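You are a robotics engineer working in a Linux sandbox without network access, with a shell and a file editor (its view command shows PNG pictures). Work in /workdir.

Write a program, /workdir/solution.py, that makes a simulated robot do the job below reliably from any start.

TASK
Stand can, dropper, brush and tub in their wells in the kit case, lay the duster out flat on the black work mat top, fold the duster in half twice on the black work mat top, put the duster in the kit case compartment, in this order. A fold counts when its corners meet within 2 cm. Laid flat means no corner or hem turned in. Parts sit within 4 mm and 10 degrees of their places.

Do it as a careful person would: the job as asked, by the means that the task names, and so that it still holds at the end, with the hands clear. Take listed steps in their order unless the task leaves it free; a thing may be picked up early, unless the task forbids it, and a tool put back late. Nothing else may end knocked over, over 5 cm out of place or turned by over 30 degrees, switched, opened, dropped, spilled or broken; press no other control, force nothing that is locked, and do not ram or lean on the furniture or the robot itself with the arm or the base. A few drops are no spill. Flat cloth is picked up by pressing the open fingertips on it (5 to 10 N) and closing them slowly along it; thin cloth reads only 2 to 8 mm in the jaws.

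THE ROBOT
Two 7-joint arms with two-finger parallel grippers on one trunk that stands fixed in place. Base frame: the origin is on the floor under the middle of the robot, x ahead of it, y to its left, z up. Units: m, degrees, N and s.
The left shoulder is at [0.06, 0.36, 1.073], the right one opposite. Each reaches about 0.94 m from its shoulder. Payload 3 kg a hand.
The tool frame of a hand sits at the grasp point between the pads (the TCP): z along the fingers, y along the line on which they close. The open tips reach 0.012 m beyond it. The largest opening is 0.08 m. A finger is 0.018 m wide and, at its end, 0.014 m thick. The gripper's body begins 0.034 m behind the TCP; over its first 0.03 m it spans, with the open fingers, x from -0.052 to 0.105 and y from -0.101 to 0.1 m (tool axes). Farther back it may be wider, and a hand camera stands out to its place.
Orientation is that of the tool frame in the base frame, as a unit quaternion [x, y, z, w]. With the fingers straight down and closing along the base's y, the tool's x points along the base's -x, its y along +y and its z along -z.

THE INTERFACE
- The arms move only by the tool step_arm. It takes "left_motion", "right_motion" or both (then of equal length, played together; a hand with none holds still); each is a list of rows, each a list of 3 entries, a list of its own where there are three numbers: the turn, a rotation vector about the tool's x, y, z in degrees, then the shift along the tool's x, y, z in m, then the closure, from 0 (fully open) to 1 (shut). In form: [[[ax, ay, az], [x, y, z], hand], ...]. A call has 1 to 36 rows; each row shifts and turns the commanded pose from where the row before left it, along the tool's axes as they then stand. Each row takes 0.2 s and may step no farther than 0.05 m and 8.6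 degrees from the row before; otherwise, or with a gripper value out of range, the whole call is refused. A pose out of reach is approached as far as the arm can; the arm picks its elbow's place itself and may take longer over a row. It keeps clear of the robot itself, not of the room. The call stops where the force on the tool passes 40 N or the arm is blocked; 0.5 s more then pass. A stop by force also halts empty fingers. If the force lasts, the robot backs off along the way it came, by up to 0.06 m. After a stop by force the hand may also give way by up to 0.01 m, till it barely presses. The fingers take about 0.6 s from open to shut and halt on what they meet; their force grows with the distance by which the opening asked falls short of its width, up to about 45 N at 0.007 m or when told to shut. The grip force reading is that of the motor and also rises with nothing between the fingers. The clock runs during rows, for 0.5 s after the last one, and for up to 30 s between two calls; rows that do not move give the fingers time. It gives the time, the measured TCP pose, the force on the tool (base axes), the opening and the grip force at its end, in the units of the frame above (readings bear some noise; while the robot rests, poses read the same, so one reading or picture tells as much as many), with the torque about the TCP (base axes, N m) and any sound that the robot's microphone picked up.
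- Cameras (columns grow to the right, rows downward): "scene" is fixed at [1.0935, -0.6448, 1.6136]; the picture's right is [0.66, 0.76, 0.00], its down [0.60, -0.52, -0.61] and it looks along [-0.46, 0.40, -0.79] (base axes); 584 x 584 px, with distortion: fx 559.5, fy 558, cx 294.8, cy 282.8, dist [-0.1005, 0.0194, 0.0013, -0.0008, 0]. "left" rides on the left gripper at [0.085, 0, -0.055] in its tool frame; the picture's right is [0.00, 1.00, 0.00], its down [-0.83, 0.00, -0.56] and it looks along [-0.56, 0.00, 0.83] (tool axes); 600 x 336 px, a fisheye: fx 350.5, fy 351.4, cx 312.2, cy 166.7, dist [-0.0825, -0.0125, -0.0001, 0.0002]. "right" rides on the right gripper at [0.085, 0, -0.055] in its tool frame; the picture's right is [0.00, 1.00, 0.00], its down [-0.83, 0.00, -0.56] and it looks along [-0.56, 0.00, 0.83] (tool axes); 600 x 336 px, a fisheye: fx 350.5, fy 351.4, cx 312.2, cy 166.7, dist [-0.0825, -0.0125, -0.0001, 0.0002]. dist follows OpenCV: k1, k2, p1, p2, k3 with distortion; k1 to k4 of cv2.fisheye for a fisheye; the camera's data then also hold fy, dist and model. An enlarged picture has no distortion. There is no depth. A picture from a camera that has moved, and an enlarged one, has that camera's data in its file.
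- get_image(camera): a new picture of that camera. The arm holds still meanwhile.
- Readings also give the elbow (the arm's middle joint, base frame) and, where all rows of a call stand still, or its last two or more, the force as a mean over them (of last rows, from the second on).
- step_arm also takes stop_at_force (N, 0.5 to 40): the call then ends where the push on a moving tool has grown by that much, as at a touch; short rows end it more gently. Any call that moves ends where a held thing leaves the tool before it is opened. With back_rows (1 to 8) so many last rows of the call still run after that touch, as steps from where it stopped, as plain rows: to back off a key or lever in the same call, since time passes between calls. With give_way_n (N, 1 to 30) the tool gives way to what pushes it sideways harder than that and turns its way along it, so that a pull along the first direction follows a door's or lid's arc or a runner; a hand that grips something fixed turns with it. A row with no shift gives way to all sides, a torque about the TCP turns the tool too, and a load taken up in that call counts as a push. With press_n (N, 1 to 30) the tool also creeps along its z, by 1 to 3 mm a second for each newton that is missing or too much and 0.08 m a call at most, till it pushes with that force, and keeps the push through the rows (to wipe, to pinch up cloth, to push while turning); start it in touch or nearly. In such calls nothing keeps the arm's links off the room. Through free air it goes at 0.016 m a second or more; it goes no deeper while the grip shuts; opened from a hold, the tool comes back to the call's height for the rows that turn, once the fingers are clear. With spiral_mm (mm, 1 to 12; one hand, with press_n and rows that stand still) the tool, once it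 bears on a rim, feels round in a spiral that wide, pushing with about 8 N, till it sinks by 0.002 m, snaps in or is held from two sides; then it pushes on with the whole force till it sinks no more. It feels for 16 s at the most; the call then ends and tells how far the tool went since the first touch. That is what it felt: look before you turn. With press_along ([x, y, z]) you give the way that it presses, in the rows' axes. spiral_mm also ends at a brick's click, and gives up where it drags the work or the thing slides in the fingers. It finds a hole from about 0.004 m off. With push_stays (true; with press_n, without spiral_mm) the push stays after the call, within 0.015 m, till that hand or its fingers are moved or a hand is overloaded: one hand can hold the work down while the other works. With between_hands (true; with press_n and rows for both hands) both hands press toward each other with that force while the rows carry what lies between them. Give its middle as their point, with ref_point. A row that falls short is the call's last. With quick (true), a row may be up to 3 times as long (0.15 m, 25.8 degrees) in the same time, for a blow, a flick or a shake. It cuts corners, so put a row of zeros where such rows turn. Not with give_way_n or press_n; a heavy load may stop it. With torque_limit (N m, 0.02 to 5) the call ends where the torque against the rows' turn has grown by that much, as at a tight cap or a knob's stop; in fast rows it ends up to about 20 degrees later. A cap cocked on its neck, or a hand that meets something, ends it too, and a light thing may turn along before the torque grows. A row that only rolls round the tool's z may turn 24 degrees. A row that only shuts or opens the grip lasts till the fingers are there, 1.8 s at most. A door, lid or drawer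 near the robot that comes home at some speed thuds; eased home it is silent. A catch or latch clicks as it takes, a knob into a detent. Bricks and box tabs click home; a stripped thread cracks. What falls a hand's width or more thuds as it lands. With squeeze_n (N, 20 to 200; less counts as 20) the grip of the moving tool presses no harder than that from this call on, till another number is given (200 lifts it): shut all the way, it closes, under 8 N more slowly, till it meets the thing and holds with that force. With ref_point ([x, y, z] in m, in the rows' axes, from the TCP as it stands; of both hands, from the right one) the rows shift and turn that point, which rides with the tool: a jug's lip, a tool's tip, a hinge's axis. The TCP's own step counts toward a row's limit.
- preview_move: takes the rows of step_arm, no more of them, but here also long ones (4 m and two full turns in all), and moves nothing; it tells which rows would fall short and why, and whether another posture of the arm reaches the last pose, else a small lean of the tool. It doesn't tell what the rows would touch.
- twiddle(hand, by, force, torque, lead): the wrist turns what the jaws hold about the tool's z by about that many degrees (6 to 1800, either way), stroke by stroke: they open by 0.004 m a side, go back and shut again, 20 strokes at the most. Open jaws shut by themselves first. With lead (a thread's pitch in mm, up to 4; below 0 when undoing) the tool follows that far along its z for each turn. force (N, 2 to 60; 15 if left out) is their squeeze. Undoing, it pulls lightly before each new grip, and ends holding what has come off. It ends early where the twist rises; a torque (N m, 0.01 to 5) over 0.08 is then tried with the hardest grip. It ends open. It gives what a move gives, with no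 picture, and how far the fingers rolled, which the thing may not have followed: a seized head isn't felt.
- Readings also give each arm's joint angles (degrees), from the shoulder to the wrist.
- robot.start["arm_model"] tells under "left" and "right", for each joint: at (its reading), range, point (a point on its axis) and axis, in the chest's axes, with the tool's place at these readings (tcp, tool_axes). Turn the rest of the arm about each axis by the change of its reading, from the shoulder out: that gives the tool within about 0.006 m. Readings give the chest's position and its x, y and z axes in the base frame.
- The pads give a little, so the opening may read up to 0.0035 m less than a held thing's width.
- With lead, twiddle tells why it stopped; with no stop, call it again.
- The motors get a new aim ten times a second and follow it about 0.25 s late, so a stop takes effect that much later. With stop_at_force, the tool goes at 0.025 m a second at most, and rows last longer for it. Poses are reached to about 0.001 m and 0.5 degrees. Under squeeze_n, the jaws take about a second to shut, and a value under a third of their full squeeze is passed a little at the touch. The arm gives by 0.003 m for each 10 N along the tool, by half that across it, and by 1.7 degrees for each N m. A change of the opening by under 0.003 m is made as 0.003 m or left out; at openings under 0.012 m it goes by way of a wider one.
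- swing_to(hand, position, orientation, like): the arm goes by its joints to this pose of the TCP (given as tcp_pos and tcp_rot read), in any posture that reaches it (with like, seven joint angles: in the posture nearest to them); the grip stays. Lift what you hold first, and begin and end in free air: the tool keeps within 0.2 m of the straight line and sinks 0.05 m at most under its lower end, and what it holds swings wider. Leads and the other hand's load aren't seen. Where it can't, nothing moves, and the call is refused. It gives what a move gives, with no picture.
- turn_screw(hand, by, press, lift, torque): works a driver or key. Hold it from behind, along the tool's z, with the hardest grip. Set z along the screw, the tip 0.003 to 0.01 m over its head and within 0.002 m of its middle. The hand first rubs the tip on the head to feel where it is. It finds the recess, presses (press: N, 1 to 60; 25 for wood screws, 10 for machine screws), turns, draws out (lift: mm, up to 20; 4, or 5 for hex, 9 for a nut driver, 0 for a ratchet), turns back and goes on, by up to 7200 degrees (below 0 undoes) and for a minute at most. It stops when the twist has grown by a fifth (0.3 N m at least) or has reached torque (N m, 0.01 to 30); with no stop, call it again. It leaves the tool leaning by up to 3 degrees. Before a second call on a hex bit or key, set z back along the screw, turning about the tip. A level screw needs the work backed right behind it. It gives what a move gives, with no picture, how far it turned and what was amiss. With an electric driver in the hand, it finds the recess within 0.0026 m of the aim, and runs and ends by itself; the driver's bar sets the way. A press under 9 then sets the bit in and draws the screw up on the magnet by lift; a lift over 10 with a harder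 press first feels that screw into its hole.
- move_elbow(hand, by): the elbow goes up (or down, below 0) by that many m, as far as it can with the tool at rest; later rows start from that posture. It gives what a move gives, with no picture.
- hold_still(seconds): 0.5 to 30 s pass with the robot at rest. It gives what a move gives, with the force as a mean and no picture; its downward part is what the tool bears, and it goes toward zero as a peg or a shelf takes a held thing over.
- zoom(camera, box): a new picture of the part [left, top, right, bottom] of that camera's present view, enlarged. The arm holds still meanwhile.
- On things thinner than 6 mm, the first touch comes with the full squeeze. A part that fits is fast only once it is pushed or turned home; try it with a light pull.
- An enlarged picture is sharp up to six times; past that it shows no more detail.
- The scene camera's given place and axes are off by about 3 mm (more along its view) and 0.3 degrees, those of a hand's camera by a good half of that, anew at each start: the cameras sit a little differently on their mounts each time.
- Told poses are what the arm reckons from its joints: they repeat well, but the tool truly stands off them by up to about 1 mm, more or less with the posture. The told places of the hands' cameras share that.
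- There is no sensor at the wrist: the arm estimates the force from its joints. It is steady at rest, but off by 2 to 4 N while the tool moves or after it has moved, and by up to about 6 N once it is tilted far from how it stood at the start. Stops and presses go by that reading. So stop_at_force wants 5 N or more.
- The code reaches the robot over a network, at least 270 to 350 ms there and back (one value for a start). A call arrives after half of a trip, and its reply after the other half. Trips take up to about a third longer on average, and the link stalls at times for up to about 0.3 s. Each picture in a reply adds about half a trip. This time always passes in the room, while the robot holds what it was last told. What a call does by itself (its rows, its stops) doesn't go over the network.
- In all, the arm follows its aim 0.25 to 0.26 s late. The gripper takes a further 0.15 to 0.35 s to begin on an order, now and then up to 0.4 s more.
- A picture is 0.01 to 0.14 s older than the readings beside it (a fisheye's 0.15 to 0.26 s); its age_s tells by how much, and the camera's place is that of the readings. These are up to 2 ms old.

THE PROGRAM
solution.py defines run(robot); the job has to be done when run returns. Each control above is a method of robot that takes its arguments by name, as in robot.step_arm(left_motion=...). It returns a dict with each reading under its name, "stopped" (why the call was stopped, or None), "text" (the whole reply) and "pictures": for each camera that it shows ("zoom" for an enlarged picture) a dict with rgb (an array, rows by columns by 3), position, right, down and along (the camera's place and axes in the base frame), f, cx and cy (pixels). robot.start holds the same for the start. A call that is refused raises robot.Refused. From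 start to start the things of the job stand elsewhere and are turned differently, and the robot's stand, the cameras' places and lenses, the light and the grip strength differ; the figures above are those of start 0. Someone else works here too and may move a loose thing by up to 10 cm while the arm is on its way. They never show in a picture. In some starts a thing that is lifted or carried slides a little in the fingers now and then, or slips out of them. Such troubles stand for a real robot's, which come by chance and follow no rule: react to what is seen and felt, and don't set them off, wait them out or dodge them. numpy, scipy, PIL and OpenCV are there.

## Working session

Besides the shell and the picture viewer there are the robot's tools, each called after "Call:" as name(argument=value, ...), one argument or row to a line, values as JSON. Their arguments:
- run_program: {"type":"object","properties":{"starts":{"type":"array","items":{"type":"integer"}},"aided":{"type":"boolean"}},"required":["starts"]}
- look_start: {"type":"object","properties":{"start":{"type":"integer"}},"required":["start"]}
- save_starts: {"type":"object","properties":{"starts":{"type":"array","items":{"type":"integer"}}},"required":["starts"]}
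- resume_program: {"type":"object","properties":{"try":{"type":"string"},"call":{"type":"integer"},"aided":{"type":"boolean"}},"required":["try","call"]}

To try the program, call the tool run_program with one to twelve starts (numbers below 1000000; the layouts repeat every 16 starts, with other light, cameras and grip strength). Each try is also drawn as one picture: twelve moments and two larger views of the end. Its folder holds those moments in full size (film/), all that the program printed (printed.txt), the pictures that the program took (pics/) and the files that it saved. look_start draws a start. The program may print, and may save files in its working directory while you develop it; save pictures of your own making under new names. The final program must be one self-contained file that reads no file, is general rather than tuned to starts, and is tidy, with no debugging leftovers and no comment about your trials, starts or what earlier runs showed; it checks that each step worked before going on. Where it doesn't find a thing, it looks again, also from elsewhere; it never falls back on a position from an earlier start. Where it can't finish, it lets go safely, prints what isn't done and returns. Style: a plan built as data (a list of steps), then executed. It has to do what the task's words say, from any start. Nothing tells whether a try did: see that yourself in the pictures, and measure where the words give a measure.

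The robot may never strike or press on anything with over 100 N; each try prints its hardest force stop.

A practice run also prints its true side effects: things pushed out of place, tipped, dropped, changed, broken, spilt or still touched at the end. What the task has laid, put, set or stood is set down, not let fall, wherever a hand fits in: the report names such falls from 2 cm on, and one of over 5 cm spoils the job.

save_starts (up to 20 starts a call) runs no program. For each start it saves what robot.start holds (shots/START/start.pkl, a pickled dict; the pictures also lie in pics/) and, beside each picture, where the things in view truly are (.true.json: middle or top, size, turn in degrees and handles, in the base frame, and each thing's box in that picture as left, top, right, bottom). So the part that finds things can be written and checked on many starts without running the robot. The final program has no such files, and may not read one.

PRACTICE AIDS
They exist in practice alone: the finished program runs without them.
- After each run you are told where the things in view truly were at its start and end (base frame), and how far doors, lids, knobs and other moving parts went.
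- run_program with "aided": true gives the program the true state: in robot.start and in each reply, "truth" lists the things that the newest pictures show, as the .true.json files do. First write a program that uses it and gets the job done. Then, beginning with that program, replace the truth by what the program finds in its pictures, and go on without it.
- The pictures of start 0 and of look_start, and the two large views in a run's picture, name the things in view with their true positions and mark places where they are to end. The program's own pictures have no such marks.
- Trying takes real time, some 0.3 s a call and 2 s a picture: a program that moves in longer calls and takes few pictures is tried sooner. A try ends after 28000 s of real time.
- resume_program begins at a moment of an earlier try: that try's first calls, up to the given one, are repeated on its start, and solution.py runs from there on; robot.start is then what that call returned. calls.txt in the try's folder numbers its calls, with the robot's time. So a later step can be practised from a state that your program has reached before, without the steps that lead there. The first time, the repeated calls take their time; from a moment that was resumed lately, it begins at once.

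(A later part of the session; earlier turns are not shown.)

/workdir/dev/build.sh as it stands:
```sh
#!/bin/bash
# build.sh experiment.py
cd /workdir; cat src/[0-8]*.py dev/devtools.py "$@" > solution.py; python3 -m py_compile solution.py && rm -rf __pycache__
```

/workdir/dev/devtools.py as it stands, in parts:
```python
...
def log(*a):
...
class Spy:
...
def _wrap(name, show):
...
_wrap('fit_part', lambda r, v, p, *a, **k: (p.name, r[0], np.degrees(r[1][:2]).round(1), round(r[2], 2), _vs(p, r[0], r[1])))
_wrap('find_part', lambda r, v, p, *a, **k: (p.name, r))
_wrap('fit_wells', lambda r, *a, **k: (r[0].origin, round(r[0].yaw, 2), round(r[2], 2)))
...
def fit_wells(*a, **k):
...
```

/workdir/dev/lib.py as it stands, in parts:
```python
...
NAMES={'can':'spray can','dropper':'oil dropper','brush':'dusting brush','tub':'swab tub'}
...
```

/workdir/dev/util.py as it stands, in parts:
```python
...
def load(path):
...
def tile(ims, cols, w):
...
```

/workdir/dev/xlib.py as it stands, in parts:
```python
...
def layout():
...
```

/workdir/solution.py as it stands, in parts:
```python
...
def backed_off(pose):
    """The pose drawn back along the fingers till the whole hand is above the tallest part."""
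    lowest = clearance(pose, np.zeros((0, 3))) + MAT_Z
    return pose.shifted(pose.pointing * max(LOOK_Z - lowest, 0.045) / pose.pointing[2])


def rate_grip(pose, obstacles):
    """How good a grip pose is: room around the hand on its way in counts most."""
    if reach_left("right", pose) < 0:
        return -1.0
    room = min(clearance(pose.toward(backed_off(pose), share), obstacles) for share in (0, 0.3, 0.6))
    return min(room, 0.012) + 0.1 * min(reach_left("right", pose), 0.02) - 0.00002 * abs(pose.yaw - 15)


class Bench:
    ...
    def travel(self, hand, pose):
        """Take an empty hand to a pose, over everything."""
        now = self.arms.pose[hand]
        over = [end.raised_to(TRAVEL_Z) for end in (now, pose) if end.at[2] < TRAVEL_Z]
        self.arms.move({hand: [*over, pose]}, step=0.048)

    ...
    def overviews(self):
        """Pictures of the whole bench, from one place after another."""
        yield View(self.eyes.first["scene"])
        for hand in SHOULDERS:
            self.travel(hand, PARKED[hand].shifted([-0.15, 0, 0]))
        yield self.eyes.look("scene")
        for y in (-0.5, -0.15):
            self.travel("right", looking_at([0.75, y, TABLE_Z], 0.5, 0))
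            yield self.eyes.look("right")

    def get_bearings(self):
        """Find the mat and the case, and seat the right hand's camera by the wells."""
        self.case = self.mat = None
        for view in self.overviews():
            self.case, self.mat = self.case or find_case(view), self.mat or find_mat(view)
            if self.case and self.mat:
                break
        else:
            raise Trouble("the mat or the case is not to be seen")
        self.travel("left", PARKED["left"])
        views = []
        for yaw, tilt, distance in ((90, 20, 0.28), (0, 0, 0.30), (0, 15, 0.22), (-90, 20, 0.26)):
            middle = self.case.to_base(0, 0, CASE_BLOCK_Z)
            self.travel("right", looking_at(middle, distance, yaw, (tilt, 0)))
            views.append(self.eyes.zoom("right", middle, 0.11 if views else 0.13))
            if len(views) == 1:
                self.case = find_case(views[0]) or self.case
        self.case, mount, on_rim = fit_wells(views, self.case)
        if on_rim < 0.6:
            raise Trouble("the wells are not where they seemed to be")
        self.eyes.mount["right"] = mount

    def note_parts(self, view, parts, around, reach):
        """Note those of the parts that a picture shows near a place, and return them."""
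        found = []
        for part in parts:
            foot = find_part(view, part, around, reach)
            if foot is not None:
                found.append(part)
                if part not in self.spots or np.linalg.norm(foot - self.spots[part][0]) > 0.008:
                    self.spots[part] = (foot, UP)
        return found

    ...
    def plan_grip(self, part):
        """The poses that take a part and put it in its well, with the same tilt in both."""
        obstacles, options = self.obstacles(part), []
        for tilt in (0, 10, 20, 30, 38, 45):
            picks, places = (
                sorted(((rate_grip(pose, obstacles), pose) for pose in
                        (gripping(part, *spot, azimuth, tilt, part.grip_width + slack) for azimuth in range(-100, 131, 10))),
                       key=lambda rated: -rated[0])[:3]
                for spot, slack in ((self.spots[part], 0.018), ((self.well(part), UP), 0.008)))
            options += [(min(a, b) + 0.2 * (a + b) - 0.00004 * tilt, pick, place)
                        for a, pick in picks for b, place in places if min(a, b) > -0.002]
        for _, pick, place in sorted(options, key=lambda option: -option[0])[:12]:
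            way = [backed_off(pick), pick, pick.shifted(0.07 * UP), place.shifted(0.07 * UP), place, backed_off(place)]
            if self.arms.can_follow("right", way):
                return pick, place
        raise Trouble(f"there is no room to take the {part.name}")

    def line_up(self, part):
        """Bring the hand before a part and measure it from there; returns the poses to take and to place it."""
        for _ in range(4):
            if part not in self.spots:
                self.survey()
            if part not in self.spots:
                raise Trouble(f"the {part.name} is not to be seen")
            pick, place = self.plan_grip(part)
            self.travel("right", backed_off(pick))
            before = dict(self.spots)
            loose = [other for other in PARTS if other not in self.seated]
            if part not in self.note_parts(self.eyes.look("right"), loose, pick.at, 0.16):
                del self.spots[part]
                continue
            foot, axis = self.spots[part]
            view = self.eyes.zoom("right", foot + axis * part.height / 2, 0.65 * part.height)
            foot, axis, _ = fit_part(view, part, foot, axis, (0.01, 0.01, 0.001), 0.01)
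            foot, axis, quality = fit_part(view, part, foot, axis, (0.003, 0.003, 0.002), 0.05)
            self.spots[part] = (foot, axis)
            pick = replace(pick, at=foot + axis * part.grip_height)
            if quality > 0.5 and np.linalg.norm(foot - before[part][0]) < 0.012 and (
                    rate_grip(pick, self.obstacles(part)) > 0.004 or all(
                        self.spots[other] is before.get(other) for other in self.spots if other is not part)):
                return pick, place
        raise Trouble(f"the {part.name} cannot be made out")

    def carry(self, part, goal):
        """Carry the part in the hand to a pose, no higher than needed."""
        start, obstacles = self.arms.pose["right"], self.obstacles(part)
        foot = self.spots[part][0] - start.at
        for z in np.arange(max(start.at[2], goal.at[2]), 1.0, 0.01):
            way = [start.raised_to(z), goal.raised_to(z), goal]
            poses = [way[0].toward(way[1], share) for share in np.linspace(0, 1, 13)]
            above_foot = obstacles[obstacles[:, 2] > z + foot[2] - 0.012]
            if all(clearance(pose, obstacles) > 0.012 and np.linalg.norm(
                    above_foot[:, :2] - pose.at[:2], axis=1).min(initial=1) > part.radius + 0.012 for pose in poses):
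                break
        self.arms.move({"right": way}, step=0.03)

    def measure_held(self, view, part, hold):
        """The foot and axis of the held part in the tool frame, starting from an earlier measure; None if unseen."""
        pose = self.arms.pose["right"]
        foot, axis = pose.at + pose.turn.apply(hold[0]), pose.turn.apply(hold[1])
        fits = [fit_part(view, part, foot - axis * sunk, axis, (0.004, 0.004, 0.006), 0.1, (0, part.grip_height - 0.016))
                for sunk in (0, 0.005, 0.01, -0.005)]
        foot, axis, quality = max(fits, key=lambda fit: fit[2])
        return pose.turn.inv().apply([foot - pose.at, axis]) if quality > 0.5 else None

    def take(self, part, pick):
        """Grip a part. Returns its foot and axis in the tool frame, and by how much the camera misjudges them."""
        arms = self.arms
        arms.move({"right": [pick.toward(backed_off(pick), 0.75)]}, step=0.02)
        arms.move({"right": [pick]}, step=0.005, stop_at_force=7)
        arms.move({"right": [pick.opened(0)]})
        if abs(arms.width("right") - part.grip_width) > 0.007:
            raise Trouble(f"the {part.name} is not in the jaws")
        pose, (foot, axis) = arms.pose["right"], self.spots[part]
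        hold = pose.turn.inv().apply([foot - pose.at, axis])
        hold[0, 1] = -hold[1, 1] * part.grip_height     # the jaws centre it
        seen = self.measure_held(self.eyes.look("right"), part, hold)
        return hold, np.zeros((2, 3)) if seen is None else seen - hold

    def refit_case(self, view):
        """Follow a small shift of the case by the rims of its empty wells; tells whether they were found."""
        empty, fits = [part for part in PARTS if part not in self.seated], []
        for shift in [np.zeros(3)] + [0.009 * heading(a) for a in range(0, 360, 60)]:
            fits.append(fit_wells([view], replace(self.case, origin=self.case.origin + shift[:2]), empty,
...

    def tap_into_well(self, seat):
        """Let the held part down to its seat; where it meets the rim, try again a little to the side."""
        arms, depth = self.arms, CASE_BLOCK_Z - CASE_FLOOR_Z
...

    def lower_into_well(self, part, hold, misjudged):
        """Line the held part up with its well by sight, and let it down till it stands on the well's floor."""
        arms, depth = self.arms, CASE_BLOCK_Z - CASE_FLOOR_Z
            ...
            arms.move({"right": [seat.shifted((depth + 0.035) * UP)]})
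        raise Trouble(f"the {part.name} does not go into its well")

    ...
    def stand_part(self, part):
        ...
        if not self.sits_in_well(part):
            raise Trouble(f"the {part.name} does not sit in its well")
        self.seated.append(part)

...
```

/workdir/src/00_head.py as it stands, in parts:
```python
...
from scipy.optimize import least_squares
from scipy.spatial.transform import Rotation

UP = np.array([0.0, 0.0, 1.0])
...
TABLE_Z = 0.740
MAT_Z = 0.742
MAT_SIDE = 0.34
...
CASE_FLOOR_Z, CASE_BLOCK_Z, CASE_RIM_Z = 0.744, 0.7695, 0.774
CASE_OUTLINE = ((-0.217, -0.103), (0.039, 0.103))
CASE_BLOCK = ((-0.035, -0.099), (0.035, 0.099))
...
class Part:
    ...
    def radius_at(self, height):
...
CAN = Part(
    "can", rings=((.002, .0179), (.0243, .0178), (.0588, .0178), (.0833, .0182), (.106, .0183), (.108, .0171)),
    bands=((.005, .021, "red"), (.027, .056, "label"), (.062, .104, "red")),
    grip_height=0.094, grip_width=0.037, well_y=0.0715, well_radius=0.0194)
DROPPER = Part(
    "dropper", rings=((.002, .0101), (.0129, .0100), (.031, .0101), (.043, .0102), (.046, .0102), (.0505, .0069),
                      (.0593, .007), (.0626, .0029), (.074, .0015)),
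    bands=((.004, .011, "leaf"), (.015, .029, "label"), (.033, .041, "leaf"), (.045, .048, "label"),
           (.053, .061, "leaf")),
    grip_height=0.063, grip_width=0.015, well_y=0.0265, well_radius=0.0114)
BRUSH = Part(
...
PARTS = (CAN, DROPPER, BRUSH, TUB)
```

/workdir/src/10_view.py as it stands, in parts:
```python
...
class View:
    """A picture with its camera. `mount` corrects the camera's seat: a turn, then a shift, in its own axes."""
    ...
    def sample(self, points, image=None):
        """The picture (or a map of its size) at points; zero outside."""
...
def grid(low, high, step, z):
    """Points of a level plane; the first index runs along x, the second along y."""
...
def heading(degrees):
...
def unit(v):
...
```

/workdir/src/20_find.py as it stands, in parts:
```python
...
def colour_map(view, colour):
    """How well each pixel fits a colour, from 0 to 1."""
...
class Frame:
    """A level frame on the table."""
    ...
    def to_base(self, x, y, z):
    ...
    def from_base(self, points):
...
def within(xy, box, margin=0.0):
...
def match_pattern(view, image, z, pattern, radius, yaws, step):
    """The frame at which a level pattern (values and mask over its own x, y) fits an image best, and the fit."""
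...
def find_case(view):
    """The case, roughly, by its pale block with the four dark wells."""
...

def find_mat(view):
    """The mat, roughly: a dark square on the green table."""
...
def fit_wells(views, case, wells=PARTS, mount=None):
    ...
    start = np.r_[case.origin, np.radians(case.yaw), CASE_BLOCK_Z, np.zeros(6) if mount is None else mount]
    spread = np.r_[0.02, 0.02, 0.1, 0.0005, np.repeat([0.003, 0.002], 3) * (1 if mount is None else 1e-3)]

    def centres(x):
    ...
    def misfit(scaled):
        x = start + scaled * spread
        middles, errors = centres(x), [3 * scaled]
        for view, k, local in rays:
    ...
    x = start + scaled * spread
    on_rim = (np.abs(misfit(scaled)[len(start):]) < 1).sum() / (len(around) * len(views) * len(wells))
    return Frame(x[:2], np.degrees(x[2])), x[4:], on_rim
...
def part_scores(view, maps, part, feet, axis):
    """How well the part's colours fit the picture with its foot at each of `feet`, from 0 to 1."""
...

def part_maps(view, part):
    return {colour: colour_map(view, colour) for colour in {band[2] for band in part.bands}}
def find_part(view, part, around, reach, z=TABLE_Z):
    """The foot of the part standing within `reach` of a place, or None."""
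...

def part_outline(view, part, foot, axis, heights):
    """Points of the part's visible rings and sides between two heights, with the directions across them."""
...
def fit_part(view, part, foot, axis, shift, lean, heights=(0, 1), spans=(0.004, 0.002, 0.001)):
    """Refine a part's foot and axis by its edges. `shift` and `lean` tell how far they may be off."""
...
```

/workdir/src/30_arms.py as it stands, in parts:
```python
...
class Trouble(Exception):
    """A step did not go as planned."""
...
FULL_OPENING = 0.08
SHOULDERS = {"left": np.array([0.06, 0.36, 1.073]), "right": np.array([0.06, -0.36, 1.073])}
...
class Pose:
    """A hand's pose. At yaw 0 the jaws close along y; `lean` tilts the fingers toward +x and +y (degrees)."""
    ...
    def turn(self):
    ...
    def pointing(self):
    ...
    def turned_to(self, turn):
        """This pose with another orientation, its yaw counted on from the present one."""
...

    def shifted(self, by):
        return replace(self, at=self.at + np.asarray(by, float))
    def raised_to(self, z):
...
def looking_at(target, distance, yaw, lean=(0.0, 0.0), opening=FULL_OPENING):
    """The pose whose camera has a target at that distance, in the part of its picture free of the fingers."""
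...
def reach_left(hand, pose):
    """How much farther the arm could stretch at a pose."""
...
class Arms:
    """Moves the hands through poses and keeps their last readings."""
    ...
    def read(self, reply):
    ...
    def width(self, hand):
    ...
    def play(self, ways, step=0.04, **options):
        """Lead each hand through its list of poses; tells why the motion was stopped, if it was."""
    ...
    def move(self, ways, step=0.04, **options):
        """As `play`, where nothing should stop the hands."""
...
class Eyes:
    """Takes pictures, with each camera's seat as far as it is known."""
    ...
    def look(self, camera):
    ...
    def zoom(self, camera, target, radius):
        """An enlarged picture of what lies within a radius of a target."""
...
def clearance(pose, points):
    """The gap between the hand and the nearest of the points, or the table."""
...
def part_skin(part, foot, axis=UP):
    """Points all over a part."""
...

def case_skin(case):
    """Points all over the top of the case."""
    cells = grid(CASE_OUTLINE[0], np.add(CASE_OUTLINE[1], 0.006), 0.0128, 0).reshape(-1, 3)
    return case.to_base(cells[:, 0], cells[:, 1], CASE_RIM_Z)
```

```bash
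cd /workdir; python3 - <<'E'
p='src/00_head.py'; s=open(p).read()
s=s.replace("grip_height=0.063, grip_width=0.015","grip_height=0.050, grip_width=0.020")
open(p,'w').write(s)

p='src/20_find.py'; s=open(p).read()
s=s.replace('''def find_mat(view):''','''def follow_case(view, case):
    """The case, roughly, by its outline on the green table, whatever it holds."""
    def pattern(xy):
        xy = xy + middle
        return within(xy, CASE_OUTLINE).astype(float), within(xy, CASE_OUTLINE, -0.025) & ~within(xy, CASE_OUTLINE, 0.03)

    middle = np.mean(CASE_OUTLINE, 0)
    found, fit = match_pattern(view, -colour_map(view, "table"), CASE_RIM_Z, pattern, 0.201,
                               case.yaw + np.arange(-30, 31, 2), 0.003)
    return replace(found, origin=found.to_base(*-middle, 0)[:2]) if fit > 0.6 else None


def find_mat(view):''')
s=s.replace("middles, errors = centres(x), [3 * scaled]","middles, errors = centres(x), [np.tile(scaled, 150)]")
s=s.replace("misfit(scaled)[len(start):]","misfit(scaled)[150 * len(start):]")
s=s.replace("spread = np.r_[0.02, 0.02, 0.1, 0.0005,","spread = np.r_[0.1, 0.1, 0.5, 0.002,")
old=s[s.index('def part_maps('):s.index('def part_outline(')]
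new='''def find_part(view, part, ground, lying=False):
    """The foot and axis of the part where it stands, or lies, on one of the ground's points; None if unseen."""
    maps = {colour: colour_map(view, colour) for colour in {band[2] for band in part.bands}}
    marks = [((low + high) / 2, cv2.dilate(maps[colour], np.ones((5, 5), np.uint8)))
             for low, high, colour in part.bands if colour != "label"]
    if lying:
        ground = ground + part.radius * UP
        ground = ground[view.sample(ground, marks[0][1]) > 0.2]
    best = (0.5, None)
    for axis in [heading(a) for a in range(0, 360, 8)] if lying else [UP]:
        feet = ground - axis * marks[0][0] * lying
        for height, nearby in marks:
            if len(feet):
                facing = view.origin - feet
                facing -= np.outer(facing @ axis, axis)
                facing /= np.linalg.norm(facing, axis=1, keepdims=True) + 1e-9
                feet = feet[view.sample(feet + axis * height + facing * part.radius_at(height), nearby) > 0.2]
        if len(feet):
            feet = feet[::len(feet) // (1000 if lying else 8000) + 1]
            scores = part_scores(view, maps, part, feet, axis)
            close = (scores >= 0.93 * scores.max()) & (np.linalg.norm(feet - feet[scores.argmax()], axis=1) < 0.01)
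            best = max(best, (scores.max(), (feet[close].mean(0), axis)), key=lambda found: found[0])
    return best


'''
new=new.replace('''"""The foot and axis of the part where it stands, or lies, on one of the ground's points; None if unseen."""''','''"""How well the part fits standing, or lying, on one of the ground's points, and its foot and axis (or None)."""''')
s=s.replace(old,new)
open(p,'w').write(s)

p='src/30_arms.py'; s=open(p).read()
old=s[s.index('def case_skin('):]
new='''def case_skin(case):
    """Points all over the rim of the case and its block of wells."""
    cells = grid(CASE_OUTLINE[0], np.add(CASE_OUTLINE[1], 0.003), 0.00645, 0).reshape(-1, 3)[:, :2]
    rim, block = cells[~within(cells, CASE_OUTLINE, 0.005)], cells[within(cells, CASE_BLOCK)][::2]
    return np.r_[case.to_base(*rim.T, CASE_RIM_Z), case.to_base(*block.T, CASE_BLOCK_Z)]
'''
s=s.replace(old,new)
s=s.replace('''    def shifted(self, by):''','''    def tipped(self, old, new):
        """This pose turned the shortest way that takes one direction to another."""
        return self.turned_to(Rotation.align_vectors([new], [old])[0] * self.turn)

    def shifted(self, by):''')
open(p,'w').write(s)
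E
cat > src/40_parts.py <<'E'


# ---------------------------------------------------------------- the bench

TRAVEL_Z = 0.93         # an empty hand passes over everything on the bench at this height
PARKED = {"left": Pose(np.array([0.50, 0.30, 1.02]), -45.0, opening=FULL_OPENING),
          "right": Pose(np.array([0.50, -0.45, 1.02]), 0.0, opening=FULL_OPENING)}


class Bench:
    """The robot at its bench, and where the case and the mat are."""

    def __init__(self, robot):
        self.arms = Arms(robot)
        self.eyes = Eyes(robot, self.arms)
        self.case = self.mat = None

    def travel(self, hand, pose):
        """Take an empty hand to a pose, over everything."""
        now = self.arms.pose[hand]
        over = [end.raised_to(TRAVEL_Z) for end in (now, pose) if end.at[2] < TRAVEL_Z]
        self.arms.move({hand: [*over, pose]}, step=0.048)

    def overviews(self):
        """Pictures of the whole bench, from one place after another."""
        yield View(self.eyes.first["scene"])
        for hand in SHOULDERS:
            self.travel(hand, PARKED[hand].shifted([-0.15, 0, 0]))
        yield self.eyes.look("scene")
        for y in (-0.5, -0.15):
            self.travel("right", looking_at([0.75, y, TABLE_Z], 0.5, 0))
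            yield self.eyes.look("right")

    def get_bearings(self):
        """Find the mat and the case, and seat the right hand's camera by the wells."""
        self.case = self.mat = None
        for view in self.overviews():
            self.case, self.mat = self.case or find_case(view), self.mat or find_mat(view)
            if self.case and self.mat:
                break
        else:
            raise Trouble("the mat or the case is not to be seen")
        self.travel("left", PARKED["left"])
        views = []
        for yaw, tilt, distance in ((90, 20, 0.28), (0, 0, 0.30), (0, 15, 0.22), (-90, 20, 0.26)):
            middle = self.case.to_base(0, 0, CASE_BLOCK_Z)
            self.travel("right", looking_at(middle, distance, yaw, (tilt, 0)))
            views.append(self.eyes.zoom("right", middle, 0.11 if views else 0.13))
            if len(views) == 1:
                self.case = find_case(views[0]) or self.case
        self.case, mount, on_rim = fit_wells(views, self.case)
        if on_rim < 0.6:
            raise Trouble("the wells are not where they seemed to be")
        self.eyes.mount["right"] = mount

    def look_at_case(self):
        """Find the case anew from above; returns the picture."""
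        for distance, radius in ((0.45, 0.2), (0.6, 0.3)):
            middle = self.case.to_base(*np.mean(CASE_OUTLINE, 0), CASE_RIM_Z)
            self.travel("right", looking_at(middle, distance, 0))
            view = self.eyes.zoom("right", middle, radius)
            case = follow_case(view, self.case)
            if case:
                self.case = case
                return view
        raise Trouble("the case is not to be seen")

    def ground(self, around, reach):
        """Points of whatever a thing may rest on near a place."""
        points = grid(np.subtract(around[:2], reach), np.add(around[:2], reach), 0.0015, TABLE_Z).reshape(-1, 3)
        points[np.abs(self.mat.from_base(points)).max(1) < MAT_SIDE / 2, 2] = MAT_Z
        for box, z in ((CASE_OUTLINE, CASE_FLOOR_Z), (CASE_BLOCK, CASE_BLOCK_Z)):
            points[within(self.case.from_base(points), box), 2] = z
        return points


# ---------------------------------------------------------------- standing the parts in their wells

LOOK_Z = 0.862          # no point of a hand is lower than this while it looks at a part
WELL_DEPTH = CASE_BLOCK_Z - CASE_FLOOR_Z
TAPS = [radius * heading(a) for radius, step in ((0, 360), (0.0015, 60), (0.003, 40)) for a in range(0, 360, step)]


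def stands(axis):
    return axis[2] > 0.9


def grip_point(part, foot, axis):
    """Where the jaws take a part: by its top, but with the fingertips clear of the table."""
    point = foot + axis * part.grip_height
    return np.r_[point[:2], max(point[2], MAT_Z + 0.017)]


def grips(part, foot, axis, tilt, opening):
    """The poses that hold a part, the fingers tilted that much against its axis."""
    toward = np.degrees(np.arctan2(axis[1], axis[0]))
    for azimuth in range(-100, 131, 10) if stands(axis) else [a for a in (toward, toward + 360) if -150 < a < 215]:
        pose = Pose(grip_point(part, foot, axis), azimuth, tilt * heading(azimuth)[:2], opening)
        yield pose if stands(axis) else pose.tipped(UP, axis)


def backed_off(pose):
    """The pose drawn back along the fingers till the whole hand is above the tallest part."""
    lowest = clearance(pose, np.zeros((0, 3))) + MAT_Z
    return pose.shifted(pose.pointing * max(LOOK_Z - lowest, 0.045) / pose.pointing[2])


def rate_grip(pose, obstacles):
    """How good a grip pose is: room around the hand on its way in counts most."""
    if min(reach_left("right", end) for end in (pose, backed_off(pose))) < 0:
        return -1.0
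    room = min(clearance(pose.toward(backed_off(pose), share), obstacles) for share in (0, 0.3, 0.6))
    return min(room, 0.012) + 0.1 * min(reach_left("right", pose), 0.02) - 0.00001 * abs(pose.yaw - 15)


class Parts:
    """Finds the parts and stands them in their wells with the right hand."""

    def __init__(self, bench):
        self.bench, self.arms, self.eyes = bench, bench.arms, bench.eyes
        self.spots = {}         # foot and axis of each part
        self.seated = []
        self.hold = None        # foot and axis, in the tool frame, of the part in the hand

    def well(self, part):
        return self.bench.case.to_base(0, part.well_y, CASE_FLOOR_Z)

    def loose(self):
        return [part for part in PARTS if part not in self.seated]

    def obstacles(self, but):
        spots = {**self.spots, **{part: (self.well(part), UP) for part in self.seated}}
        return np.concatenate([case_skin(self.bench.case)]
                              + [part_skin(part, *spot) for part, spot in spots.items() if part is not but])

    def note(self, view, parts, around, reach):
        """Note those of the parts that a picture shows near a place, and return them."""
        ground, found = self.bench.ground(around, reach), []
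        for part in parts:
            score, spot = find_part(view, part, ground)
            if score < 0.7:
                score, spot = max((score, spot), find_part(view, part, ground, lying=True), key=lambda fit: fit[0])
            if spot:
                found.append(part)
                if part not in self.spots or np.linalg.norm(spot[0] - self.spots[part][0]) > 0.008:
                    self.spots[part] = spot
        return found

    def survey(self):
        """Look from several sides, and then farther off, till all loose parts are found."""
        missing, self.spots = self.loose(), {}
        for x, y, yaw, tilt in ((-0.05, 0.16, -90, 12), (-0.05, 0.16, 90, 12), (-0.05, 0.0, 0, 10),
                                (-0.05, 0.42, 0, 10), (0.15, 0.1, 0, 25)):
            middle = self.bench.case.to_base(x, y, TABLE_Z + 0.03)
            self.bench.travel("right", looking_at(middle, 0.42, yaw, tilt * heading(yaw)[:2]))
            for side in (-0.11, 0.11):
                found = self.note(self.eyes.zoom("right", middle + side * heading(yaw + 90), 0.19), missing, middle, 0.35)
                missing = [part for part in missing if part not in found]
                if not missing:
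                    return

    def goals(self, part):
        """Where to take a part: to its well; else to the mat, standing or at least lying more handily."""
        rest = self.bench.mat.to_base(-0.04, -0.02, MAT_Z)
        return [(self.well(part), UP), (rest, UP), (rest + part.radius * UP, heading(110))]

    def plan_grip(self, part):
        """The pose that takes a part, the pose that puts it down with the same grip, and its foot and axis there."""
        obstacles = self.obstacles(part)
        for goal in self.goals(part):
            options = []
            for tilt in (0, 10, 20, 25, 30, 38, 45) if stands(goal[1]) else (90, 75):
                picks, places = (sorted(((rate_grip(pose, obstacles), pose) for pose in
                                         grips(part, *spot, tilt, part.grip_width + slack)), key=lambda rated: -rated[0])[:3]
                                 for spot, slack in ((self.spots[part], 0.018), (goal, 0.008)))
                options += [(min(a, b) + 0.2 * (a + b) - 0.00004 * tilt, pick, place)
                            for a, pick in picks for b, place in places if a > 0.001 and b > 0.002]
            for _, pick, place in sorted(options, key=lambda option: -option[0])[:12]:
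                way = [backed_off(pick), pick, pick.shifted(0.07 * UP), place.shifted(0.07 * UP), place, backed_off(place)]
                if self.arms.can_follow("right", way):
                    return pick, place, goal
        raise Trouble(f"there is no room to take the {part.name}")

    def line_up(self, part):
        """Bring the hand before a part and measure it from there; returns what `plan_grip` does."""
        for _ in range(5):
            if part not in self.spots:
                self.survey()
            if part not in self.spots:
                raise Trouble(f"the {part.name} is not to be seen")
            pick, place, goal = self.plan_grip(part)
            self.bench.travel("right", backed_off(pick))
            before = dict(self.spots)
            if part not in self.note(self.eyes.look("right"), self.loose(), pick.at, 0.16):
                del self.spots[part]
                continue
            foot, axis = self.spots[part]
            view = self.eyes.zoom("right", foot + axis * part.height / 2, 0.65 * part.height)
            for shift, lean in ((0.01, 0.01), (0.003, 0.05)) if stands(axis) else ((0.01, 0.15), (0.003, 0.1)):
                foot, axis, quality = fit_part(view, part, foot, axis, (shift, shift, 0.0005), lean)
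            self.spots[part] = (foot, axis)
            pick = replace(pick, at=grip_point(part, foot, axis))
            same = np.linalg.norm(foot - before[part][0]) < 0.012 and axis @ before[part][1] > 0.99
            undisturbed = all(spot is before.get(other) for other, spot in self.spots.items() if other is not part)
            if quality > 0.5 and same and (undisturbed or rate_grip(pick, self.obstacles(part)) > 0.004):
                return pick, place, goal
        del self.spots[part]
        raise Trouble(f"the {part.name} cannot be made out")

    def held(self, pose, hold):
        """Foot and axis, in the base frame, of a part that a hand at a pose holds."""
        return pose.at + pose.turn.apply(hold[0]), pose.turn.apply(hold[1])

    def measure_held(self, part, hold):
        """The foot and axis of the held part in the tool frame, starting from an earlier measure; None if unseen."""
        pose = self.arms.pose["right"]
        foot, axis = self.held(pose, hold)
        view = self.eyes.zoom("right", foot + axis * part.grip_height * 0.45, 0.6 * part.grip_height + 0.015)
        fits = [fit_part(view, part, foot - axis * sunk, axis, (0.004, 0.004, 0.006), 0.1, (0, part.grip_height - 0.012))
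                for sunk in (0, 0.005, 0.01, -0.005)]
        foot, axis, quality = max(fits, key=lambda fit: fit[2])
        return pose.turn.inv().apply([foot - pose.at, axis]) if quality > 0.5 else None

    def take(self, part, pick):
        """Grip a part. Returns by how much the camera misjudges its foot and axis in the jaws."""
        arms = self.arms
        arms.move({"right": [pick.toward(backed_off(pick), 0.75)]}, step=0.02)
        foot, axis = self.spots.pop(part)
        arms.move({"right": [pick]}, step=0.005, stop_at_force=7)
        arms.move({"right": [pick.opened(0)]})
        if abs(arms.width("right") - part.grip_width) > 0.007:
            raise Trouble(f"the {part.name} is not in the jaws")
        pose = arms.pose["right"]
        self.hold = pose.turn.inv().apply([foot - pose.at, axis])
        self.hold[0, 1] = -self.hold[1, 1] * part.grip_height       # the jaws centre it
        seen = self.measure_held(part, self.hold)
        return np.zeros((2, 3)) if seen is None else seen - self.hold

    def carry(self, part, goal):
        """Carry the part in the hand to a pose, no higher than needed."""
        start, obstacles = self.arms.pose["right"], self.obstacles(part)
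        nearest = cKDTree(obstacles)
        for z in np.arange(max(start.at[2], goal.at[2]), 1.0, 0.01):
            way = [start.raised_to(z), goal.raised_to(z), goal]
            poses = [way[0].toward(way[1], share) for share in np.linspace(0, 1, 19)]
            skin = np.concatenate([part_skin(part, *self.held(pose, self.hold)) for pose in poses])
            if skin[:, 2].min() > MAT_Z + 0.012 and nearest.query(skin)[0].min() > 0.014 and all(
                    clearance(pose, obstacles) > 0.012 for pose in poses):
                break
        self.arms.move({"right": way}, step=0.03)

    def seat(self, foot, axis):
        """The pose, turned as little as may be, that brings the held part to a foot and an axis."""
        pose = self.arms.pose["right"]
        pose = pose.tipped(pose.turn.apply(self.hold[1]), axis)
        return replace(pose, at=foot - pose.turn.apply(self.hold[0]))

    def refit_case(self, view):
        """Follow a small shift of the case by the rims of its empty wells; tells whether they were found."""
        case, fits = self.bench.case, []
        for shift in [np.zeros(3)] + [0.009 * heading(a) for a in range(0, 360, 60)]:
            fits.append(fit_wells([view], replace(case, origin=case.origin + shift[:2]), self.loose(), self.eyes.mount["right"]))
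            if fits[-1][2] > 0.4:
                break
        case, _, on_rim = max(fits, key=lambda fit: fit[2])
        if on_rim > 0.3:
            self.bench.case = case
        return on_rim > 0.3

    def tap_into_well(self, seat):
        """Let the held part down to its seat; where it meets the rim, try again a little to the side."""
        arms = self.arms
        arms.move({"right": [seat.shifted((WELL_DEPTH + 0.02) * UP)]}, step=0.02)
        for offset in TAPS:
            aim, now = seat.shifted(offset), arms.pose["right"]
            over = aim.shifted((WELL_DEPTH + 0.006) * UP)
            arms.move({"right": [now.raised_to(max(over.at[2], now.at[2])), over]}, step=0.02)
            if not arms.play({"right": [aim.shifted((WELL_DEPTH - 0.009) * UP)]}, step=0.002, stop_at_force=7):
                arms.play({"right": [aim.shifted(-0.006 * UP)]}, step=0.003, stop_at_force=7)
            if arms.pose["right"].at[2] < seat.at[2] + 0.009:
                return True
        arms.move({"right": [seat.shifted((WELL_DEPTH + 0.035) * UP)]})
        return False

    def lower_into_well(self, part, misjudged):
        """Line the held part up with its well by sight, and let it down till it stands on the well's floor."""
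        seen = self.measure_held(part, self.hold + misjudged)
        if seen is not None and (np.linalg.norm(seen - misjudged - self.hold, axis=1) > (0.003, 0.04)).any():
            self.hold = seen - misjudged        # it has slid in the jaws
        if not self.refit_case(self.eyes.look("right")):
            raise Trouble("the wells are not where they were")
        if not self.tap_into_well(self.seat(self.well(part), UP)):
            raise Trouble(f"the {part.name} does not go into its well")

    def set_down(self, part, goal):
        """Lower the held part onto the mat."""
        seat = self.seat(*goal)
        self.carry(part, seat.shifted(0.015 * UP))
        self.arms.play({"right": [seat.shifted(-0.008 * UP)]}, step=0.002, stop_at_force=6)
        self.let_go()
        self.spots[part] = goal

    def let_go(self):
        self.hold = None
        opened = self.arms.pose["right"].opened(self.arms.width("right") + 0.01)
        self.arms.move({"right": [opened]})
        self.arms.move({"right": [backed_off(opened)]}, step=0.015)

    def sits_in_well(self, part):
        well = self.well(part)
        view = self.eyes.zoom("right", well + UP * (0.013 + part.height / 2), 0.6 * part.height)
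        foot, axis, quality = fit_part(view, part, well, UP, (0.002, 0.002, 0.004), 0.05, (0.029, 1))
        off = foot + axis * part.height / 2 - well - UP * part.height / 2
        return quality > 0.45 and np.linalg.norm(off[:2]) < 0.004 and off[2] < 0.008 and axis[2] > np.cos(np.radians(8))

    def stand(self, part):
        """Take a part and stand it in its well, by way of the mat where no grip suits both ends."""
        for _ in range(4):
            pick, place, goal = self.line_up(part)
            misjudged = self.take(part, pick)
            if not np.allclose(goal[0], self.well(part)):
                self.carry(part, place.opened(0).shifted(0.02 * UP))
                self.set_down(part, goal)
                continue
            self.carry(part, place.opened(0).shifted(0.06 * UP))
            self.lower_into_well(part, misjudged)
            self.let_go()
            if not self.sits_in_well(part):
                raise Trouble(f"the {part.name} does not sit in its well")
            self.seated.append(part)
            return
        raise Trouble(f"the {part.name} cannot be brought to its well")

    def recover(self, part):
        """After a mishap: set down what the hand still holds, and find the case again."""
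        if self.hold is not None and self.arms.width("right") > 0.005:
            axis = self.held(self.arms.pose["right"], self.hold)[1]
            rest = self.goals(part)[1][0]
            self.set_down(part, (rest, UP) if axis[2] > 0.5 else (rest + part.radius * UP, unit(axis * [1, 1, 0])))
        else:
            self.let_go()
        self.refit_case(self.bench.look_at_case())
        if self.sits_in_well(part):
            self.seated.append(part)
E
sed -i 's/^from scipy.spatial.transform import Rotation/from scipy.spatial import cKDTree\nfrom scipy.spatial.transform import Rotation/' src/00_head.py
python3 - <<'E'
p='/workdir/dev/devtools.py'; s=open(p).read()
s=s.replace("_wrap('find_part', lambda r, v, p, *a, **k: (p.name, r))","_wrap('find_part', lambda r, v, p, *a, **k: (p.name, k, round(float(r[0]), 2), *(r[1] or ())))\n_wrap('follow_case', lambda r, *a, **k: (r,))")
open(p,'w').write(s)
E
cat > dev/x_parts.py <<'E'
def do_parts(b, drop=None):
    P = Parts(b); b.get_bearings()
    if drop:
        carry = P.carry
        def bad(part, goal):
            if part.name in drop:
                share = drop.pop(part.name); s = b.arms.pose['right']
                b.arms.move({'right': [s.shifted(0.06*UP), s.shifted(0.06*UP).toward(goal, share)]})
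                b.arms.move({'right': [b.arms.pose['right'].opened(0.08)]}); b.arms.move({'right': [b.arms.pose['right'].shifted(0.05*UP)]}); b.arms.move({'right': [b.arms.pose['right'].opened(0)]})
                raise Trouble('dropped on purpose')
            carry(part, goal)
        P.carry = bad
    for p in PARTS:
        for k in range(5):
            log('=====', p.name, k)
            try:
                if k: P.recover(p)
                if p not in P.seated: P.stand(p)
                break
            except Trouble as e:
                log('TROUBLE', e); print('trouble', e)
        else: raise Trouble('gave up')
    print('parts ok')
    return P
E
cat > dev/x_p2.py <<'E'
def run(robot):
    b = Bench(Spy(robot))
    try:
        do_parts(b, {8: None, 13: None, 2: {'can': 0.3, 'brush': 0.6}, 6: {'dropper': 0.4, 'tub': 0.5}}.get(layout()))
    except Exception as e:
        log(traceback.format_exc()); print('FAIL', repr(e))
E
bash dev/build.sh dev/xlib.py dev/x_parts.py dev/x_p2.py
cat > dev/t_plan.py <<'E'
from lib import *
class A:
    def can_follow(s,*a): return True
for s in range(16):
    T={t['name']:t for t in json.load(open(f'../shots/{s}/pics/000_scene.true.json'))['things']}
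    b=Bench.__new__(Bench); b.arms=A(); b.eyes=None; b.case=Frame(np.array(T['kit case compartment']['top'][:2])+[0.124,0],0); b.mat=Frame(np.array(T['black work mat top']['top'][:2]),0)
    P=Parts(b); P.spots={p:(np.r_[T[NAMES[p.name]]['centre'][:2],0.74],UP) for p in PARTS}
    out=[]; t0=time.time()
    for p in PARTS:
        try:
            a,c,g=P.plan_grip(p); o=P.obstacles(p)
            out.append(f"{p.name[0]} t{np.hypot(*a.lean):.0f} {a.yaw:4.0f}>{c.yaw:4.0f} c{clearance(a,o)*1e3:3.0f},{clearance(c,o)*1e3:3.0f} {'' if np.allclose(g[0],P.well(p)) else 'MAT'}")
        except Trouble as e: out.append(str(e))
        P.seated.append(p)
    print(s,' | '.join(out),round(time.time()-t0,1))
P.seated=[]
for p in (CAN,DROPPER):
  for a in range(-180,180,45):
    P.spots={p:(np.array([0.75,-0.35,0.74+p.radius]),heading(a))}
    try:
        k,c,g=P.plan_grip(p); print(p.name,a,round(k.yaw),np.round(k.lean),'->',round(c.yaw),np.round(c.lean),g[0].round(3),g[1].round(1))
    except Trouble as e: print(p.name,a,e)
E
cd dev; python3 t_plan.py
```

```text
0 c t0   10>  10 c 48, 42  | d t20   30>  80 c  7,  5  | b t0  -10>  50 c 16, 16  | t t30  -20>  50 c 14, 14  4.4
1 c t10   10>  10 c 48, 50  | d t30   90>  70 c 20,  8  | b t25   10>  50 c 56, 15  | t t38   10>  50 c 11, 13  3.1
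2 c t30   10>  10 c 24, 46  | d t30   10>  70 c 24,  8  | b t0   10>  50 c 33, 16  | t t0   20>  50 c 16, 14  2.6
3 c t38    0>  10 c 46, 35  | d t30   10>  70 c 20,  8  | b t0   10>  50 c 33, 16  | t t0   10>  50 c 18, 14  3.9
4 c t25   10>  10 c 26, 37  | d t30  -10>  70 c 12,  8  | b t0   40>  50 c 13, 16  | t t10   20>  50 c 19, 17  5.3
5 c t20   10>  10 c 23, 46  | d t30   10>  70 c 24,  8  | b t0   10>  50 c 25, 16  | t t0    0>  50 c 20, 14  4.7
6 c t45   10>  10 c 14, 30  | d t25  130>  70 c 11,  8  | b t0   10>  50 c 34, 16  | t t0  -20>  50 c 19, 14  4.0
7 c t25   10>  10 c 39, 48  | d t30   10>  70 c 29,  8  | b t0   10>  50 c 33, 16  | t t0   20>  50 c 16, 14  3.8
8 c t10   10>  10 c 23, 39  | d t38  -20>  60 c 14,  7  | b t0   10>  50 c 42, 16  | t t0   40>  50 c 13, 14  4.5
9 c t0   10>  10 c 48, 52  | d t30   10>  70 c 16,  8  | b t0   10>  50 c 40, 16  | t t38   10>  50 c 16, 13  3.5
10 c t0   10>  10 c 48, 52  | d t30   10>  70 c 18,  8  | b t0   10>  50 c 32, 16  | t t0   10>  50 c 37, 14  4.7
11 c t0   10>  10 c 55, 52  | d t30   30>  70 c 12,  8  | b t38  -20>  50 c 17, 14  | t t0   10>  50 c 22, 14  4.6
12 c t0   10>  10 c 48, 52  | d t25  -80>  70 c 14,  8  | b t38   10>  50 c 43, 14  | t t0   10>  50 c 21, 14  3.9
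13 c t20   10>  10 c 29, 40  | d t25   60>  70 c 14,  8  | b t0   10>  50 c 38, 16  | t t0  -20>  50 c 22, 14  5.0
14 c t0   10>  10 c 43, 52  | d t30  -10>  70 c 12,  8  | b t0   10>  50 c 33, 16  | t t0    0>  50 c 20, 14  5.0
15 c t0   10>  10 c 45, 36  | d t30   10>  70 c 19,  8  | b t0   10>  50 c 33, 16  | t t0  -10>  50 c 16, 14  5.1
can -180 180 [-0.  0.] -> 110 [-0.  0.] [ 0.69  -0.165  0.76 ] [-0.3  0.9  0. ]
can -135 -135 [0. 0.] -> 110 [-0.  0.] [ 0.69  -0.165  0.76 ] [-0.3  0.9  0. ]
can -90 there is no room to take the can
can -45 there is no room to take the can
can 0 0 [0. 0.] -> 110 [-0.  0.] [ 0.69  -0.165  0.76 ] [-0.3  0.9  0. ]
can 45 45 [ 0. -0.] -> 110 [-0.  0.] [ 0.69  -0.165  0.76 ] [-0.3  0.9  0. ]
can 90 90 [ -0. -45.] -> 10 [44.  8.] [ 0.799 -0.446  0.744] [0. 0. 1.]
can 135 135 [ 37. -37.] -> 10 [37.  7.] [ 0.799 -0.446  0.744] [0. 0. 1.]
dropper -180 180 [-0.  0.] -> 110 [-0.  0.] [ 0.69  -0.165  0.752] [-0.3  0.9  0. ]
dropper -135 there is no room to take the dropper
dropper -90 -90 [0. 0.] -> 110 [-0.  0.] [ 0.69  -0.165  0.752] [-0.3  0.9  0. ]
dropper -45 there is no room to take the dropper
dropper 0 0 [0. 0.] -> 110 [-0.  0.] [ 0.69  -0.165  0.752] [-0.3  0.9  0. ]
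dropper 45 45 [ 0. -0.] -> 110 [-0.  0.] [ 0.69  -0.165  0.752] [-0.3  0.9  0. ]
dropper 90 90 [ -0. -52.] -> 0 [38.  0.] [ 0.799 -0.49   0.744] [0. 0. 1.]
dropper 135 135 [ 37. -37.] -> 0 [38.  0.] [ 0.799 -0.49   0.744] [0. 0. 1.]
```

Call:
run_program(
  starts=[8,13,2,6],
  aided=true,
)

```text
start 8: the program ran to its end; ended at 48 s after 32 calls; force stops 0; side effects: none; picture: runs/021_start8/film.png
truly, at the start (base frame, m): spray can middle [0.843, -0.365, 0.794], turned -91.0 degrees; oil dropper middle [0.934, -0.328, 0.777], turned 92.0 degrees; dusting brush middle [0.694, -0.348, 0.785], turned 26.0 degrees; swab tub middle [0.785, -0.347, 0.779], turned -89.0 degrees; duster middle [0.676, 0.14, 0.756], its own corners [[0.595, 0.234, 0.746], [0.568, 0.053, 0.745], [0.778, 0.045, 0.745], [0.787, 0.226, 0.745]], 54% lying open; black work mat top top [0.73, -0.145, 0.742], turned -90.0 degrees; kit case compartment top [0.675, -0.517, 0.744], turned -90.0 degrees; rag dish middle [0.678, 0.139, 0.751], turned -92.0 degrees; new battery middle [0.62, 0.288, 0.771], turned -82.0 degrees; thick lens middle [0.718, 0.36, 0.85], turned -90.0 degrees; lantern head middle [0.718, 0.36, 0.825], turned -90.0 degrees; lantern body middle [0.718, 0.36, 0.769], turned -90.0 degrees
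truly, at the end (base frame, m): spray can middle [0.843, -0.365, 0.794], turned -91.0 degrees; oil dropper middle [0.934, -0.328, 0.777], turned 92.0 degrees; dusting brush middle [0.694, -0.348, 0.785], turned 26.0 degrees; swab tub middle [0.785, -0.347, 0.779], turned -89.0 degrees; duster middle [0.676, 0.14, 0.756], its own corners [[0.595, 0.234, 0.746], [0.568, 0.053, 0.745], [0.778, 0.045, 0.745], [0.787, 0.226, 0.745]], 54% lying open; black work mat top top [0.73, -0.145, 0.742], turned -90.0 degrees; kit case compartment top [0.675, -0.517, 0.744], turned -90.0 degrees; new battery middle [0.62, 0.288, 0.771], turned -82.0 degrees; thick lens middle [0.718, 0.36, 0.85], turned -90.0 degrees; lantern head middle [0.718, 0.36, 0.825], turned -90.0 degrees; lantern body middle [0.718, 0.36, 0.769], turned -90.0 degrees; rag dish middle [0.678, 0.139, 0.751], turned -92.0 degrees; kit case middle [0.71, -0.517, 0.757], turned -90.0 degrees
solution.py:699: RuntimeWarning: divide by zero encountered in divide
  return pose.shifted(pose.pointing * max(LOOK_Z - lowest, 0.045) / pose.pointing[2])
solution.py:699: RuntimeWarning: invalid value encountered in divide
  return pose.shifted(pose.pointing * max(LOOK_Z - lowest, 0.045) / pose.pointing[2])
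trouble there is no room to take the can
trouble there is no room to take the can
trouble there is no room to take the can
trouble there is no room to take the can
trouble there is no room to take the can
FAIL Trouble('gave up')

start 13: the program ran to its end; ended at 307 s after 187 calls; force stops 0; side effects: none; picture: runs/021_start13/film.png
truly, at the start (base frame, m): spray can middle [0.882, -0.387, 0.794], turned -176.0 degrees; oil dropper middle [0.614, -0.378, 0.777], turned 47.0 degrees; dusting brush middle [0.673, -0.355, 0.785], turned -101.0 degrees; swab tub middle [0.764, -0.35, 0.779], turned -75.0 degrees; duster middle [0.667, 0.151, 0.756], its own corners [[0.585, 0.244, 0.746], [0.561, 0.062, 0.745], [0.771, 0.059, 0.745], [0.777, 0.24, 0.745]], 54% lying open; black work mat top top [0.73, -0.145, 0.742], turned -90.0 degrees; kit case compartment top [0.675, -0.517, 0.744], turned -90.0 degrees; rag dish middle [0.67, 0.151, 0.751], turned -91.0 degrees; new battery middle [0.62, 0.288, 0.771], turned -82.0 degrees; thick lens middle [0.718, 0.36, 0.85], turned -90.0 degrees; reflector cup middle [0.718, 0.36, 0.833], turned -90.0 degrees; lantern head middle [0.718, 0.36, 0.825], turned -90.0 degrees; kit case middle [0.71, -0.517, 0.757], turned -90.0 degrees; lantern body middle [0.718, 0.36, 0.769], turned -90.0 degrees; scrap tray middle [0.862, 0.26, 0.755], turned -90.0 degrees
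truly, at the end (base frame, m): spray can middle [0.798, -0.445, 0.798], turned -177.0 degrees; oil dropper middle [0.797, -0.491, 0.781], turned 57.0 degrees; dusting brush middle [0.797, -0.531, 0.789], turned -71.0 degrees; swab tub middle [0.769, -0.292, 0.765], turned -9.0 degrees; duster middle [0.667, 0.151, 0.756], its own corners [[0.585, 0.244, 0.746], [0.561, 0.062, 0.745], [0.771, 0.059, 0.745], [0.777, 0.24, 0.745]], 54% lying open; black work mat top top [0.73, -0.145, 0.742], turned -90.0 degrees; kit case compartment top [0.673, -0.517, 0.744], turned -90.0 degrees; new battery middle [0.62, 0.288, 0.771], turned -82.0 degrees; kit case middle [0.708, -0.517, 0.757], turned -90.0 degrees; thick lens middle [0.718, 0.36, 0.85], turned -90.0 degrees; reflector cup middle [0.718, 0.36, 0.833], turned -90.0 degrees; lantern head middle [0.718, 0.36, 0.825], turned -90.0 degrees; lantern body middle [0.718, 0.36, 0.769], turned -90.0 degrees; rag dish middle [0.67, 0.151, 0.751], turned -91.0 degrees
trouble stopped in row 6 (right hand): the held thing left the tool; the commanded pose is now the measured one
trouble the tub cannot be made out
trouble the tub cannot be made out
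trouble the tub cannot be made out
trouble the tub cannot be made out
FAIL Trouble('gave up')

start 2: the program ran to its end; ended at 210 s after 135 calls; force stops 0; side effects: none; picture: runs/021_start2/film.png
truly, at the start (base frame, m): spray can middle [0.912, -0.381, 0.794], turned 56.0 degrees; oil dropper middle [0.584, -0.354, 0.777], turned -126.0 degrees; dusting brush middle [0.648, -0.38, 0.785], turned 71.0 degrees; swab tub middle [0.821, -0.34, 0.779], turned -124.0 degrees; duster middle [0.682, 0.126, 0.756], its own corners [[0.601, 0.22, 0.746], [0.575, 0.038, 0.745], [0.785, 0.032, 0.745], [0.793, 0.213, 0.745]], 53% lying open; black work mat top top [0.73, -0.145, 0.742], turned -90.0 degrees; kit case compartment top [0.675, -0.517, 0.744], turned -90.0 degrees; rag dish middle [0.685, 0.125, 0.751], turned -92.0 degrees; new battery middle [0.62, 0.288, 0.771], turned -82.0 degrees; thick lens middle [0.718, 0.36, 0.85], turned -90.0 degrees; reflector cup middle [0.718, 0.36, 0.833], turned -90.0 degrees; lantern head middle [0.718, 0.36, 0.825], turned -90.0 degrees; scrap tray middle [0.862, 0.26, 0.755], turned -90.0 degrees; lantern body middle [0.718, 0.36, 0.769], turned -90.0 degrees; kit case middle [0.71, -0.517, 0.757], turned -90.0 degrees
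truly, at the end (base frame, m): spray can middle [0.8, -0.447, 0.798], turned 58.0 degrees; oil dropper middle [0.799, -0.492, 0.781], turned -75.0 degrees; dusting brush middle [0.737, -0.472, 0.789], turned 88.0 degrees; swab tub middle [0.821, -0.34, 0.779], turned -124.0 degrees; duster middle [0.682, 0.126, 0.756], its own corners [[0.601, 0.22, 0.746], [0.575, 0.038, 0.745], [0.785, 0.032, 0.745], [0.793, 0.213, 0.745]], 53% lying open; black work mat top top [0.73, -0.145, 0.742], turned -90.0 degrees; kit case compartment top [0.675, -0.518, 0.744], turned -90.0 degrees; new battery middle [0.62, 0.288, 0.771], turned -82.0 degrees; thick lens middle [0.718, 0.36, 0.85], turned -90.0 degrees; reflector cup middle [0.718, 0.36, 0.833], turned -90.0 degrees; lantern head middle [0.718, 0.36, 0.825], turned -90.0 degrees; lantern body middle [0.718, 0.36, 0.769], turned -90.0 degrees; rag dish middle [0.685, 0.125, 0.751], turned -92.0 degrees; kit case middle [0.71, -0.518, 0.757], turned -90.0 degrees
trouble dropped on purpose
trouble stopped in row 4 (right hand): the held thing left the tool; the commanded pose is now the measured one
trouble stopped in row 4 (right hand): the held thing left the tool; the commanded pose is now the measured one
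trouble dropped on purpose
trouble there is no room to take the brush
trouble there is no room to take the brush
trouble there is no room to take the brush
trouble there is no room to take the brush
FAIL Trouble('gave up')

start 6: the program ran to its end; ended at 143 s after 85 calls; force stops 0; side effects: none; picture: runs/021_start6/film.png
truly, at the start (base frame, m): spray can middle [0.936, -0.42, 0.794], turned 52.0 degrees; oil dropper middle [0.616, -0.37, 0.777], turned -17.0 degrees; dusting brush middle [0.557, -0.382, 0.785], turned -79.0 degrees; swab tub middle [0.767, -0.352, 0.779], turned 163.0 degrees; duster middle [0.676, 0.137, 0.756], its own corners [[0.582, 0.217, 0.746], [0.584, 0.033, 0.745], [0.793, 0.06, 0.745], [0.772, 0.24, 0.745]], 54% lying open; black work mat top top [0.73, -0.145, 0.742], turned -90.0 degrees; kit case compartment top [0.675, -0.517, 0.744], turned -90.0 degrees; rag dish middle [0.679, 0.137, 0.751], turned -83.0 degrees; new battery middle [0.62, 0.288, 0.771], turned -82.0 degrees; thick lens middle [0.718, 0.36, 0.85], turned -90.0 degrees; lantern head middle [0.718, 0.36, 0.825], turned -90.0 degrees; kit case middle [0.71, -0.517, 0.757], turned -90.0 degrees
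truly, at the end (base frame, m): spray can middle [0.801, -0.445, 0.798], turned 67.0 degrees; oil dropper middle [0.69, -0.491, 0.755], turned 0.0 degrees; dusting brush middle [0.557, -0.382, 0.785], turned -79.0 degrees; swab tub middle [0.838, -0.377, 0.764], turned 76.0 degrees; duster middle [0.676, 0.137, 0.756], its own corners [[0.582, 0.217, 0.746], [0.584, 0.033, 0.745], [0.793, 0.06, 0.745], [0.772, 0.24, 0.745]], 54% lying open; black work mat top top [0.73, -0.145, 0.742], turned -90.0 degrees; kit case compartment top [0.675, -0.517, 0.744], turned -90.0 degrees; new battery middle [0.62, 0.288, 0.771], turned -82.0 degrees; thick lens middle [0.718, 0.36, 0.85], turned -90.0 degrees; lantern head middle [0.718, 0.36, 0.825], turned -90.0 degrees; lantern body middle [0.718, 0.36, 0.769], turned -90.0 degrees; rag dish middle [0.679, 0.137, 0.751], turned -83.0 degrees; sponge middle [0.2, -0.67, 0.776]
trouble the wells are not where they were
trouble stopped in row 15 (right hand): the held thing left the tool; the commanded pose is now the measured one
trouble dropped on purpose
trouble the right arm fell short
trouble the right arm fell short
trouble the right arm fell short
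trouble the right arm fell short
trouble the right arm fell short
FAIL Trouble('gave up')
```

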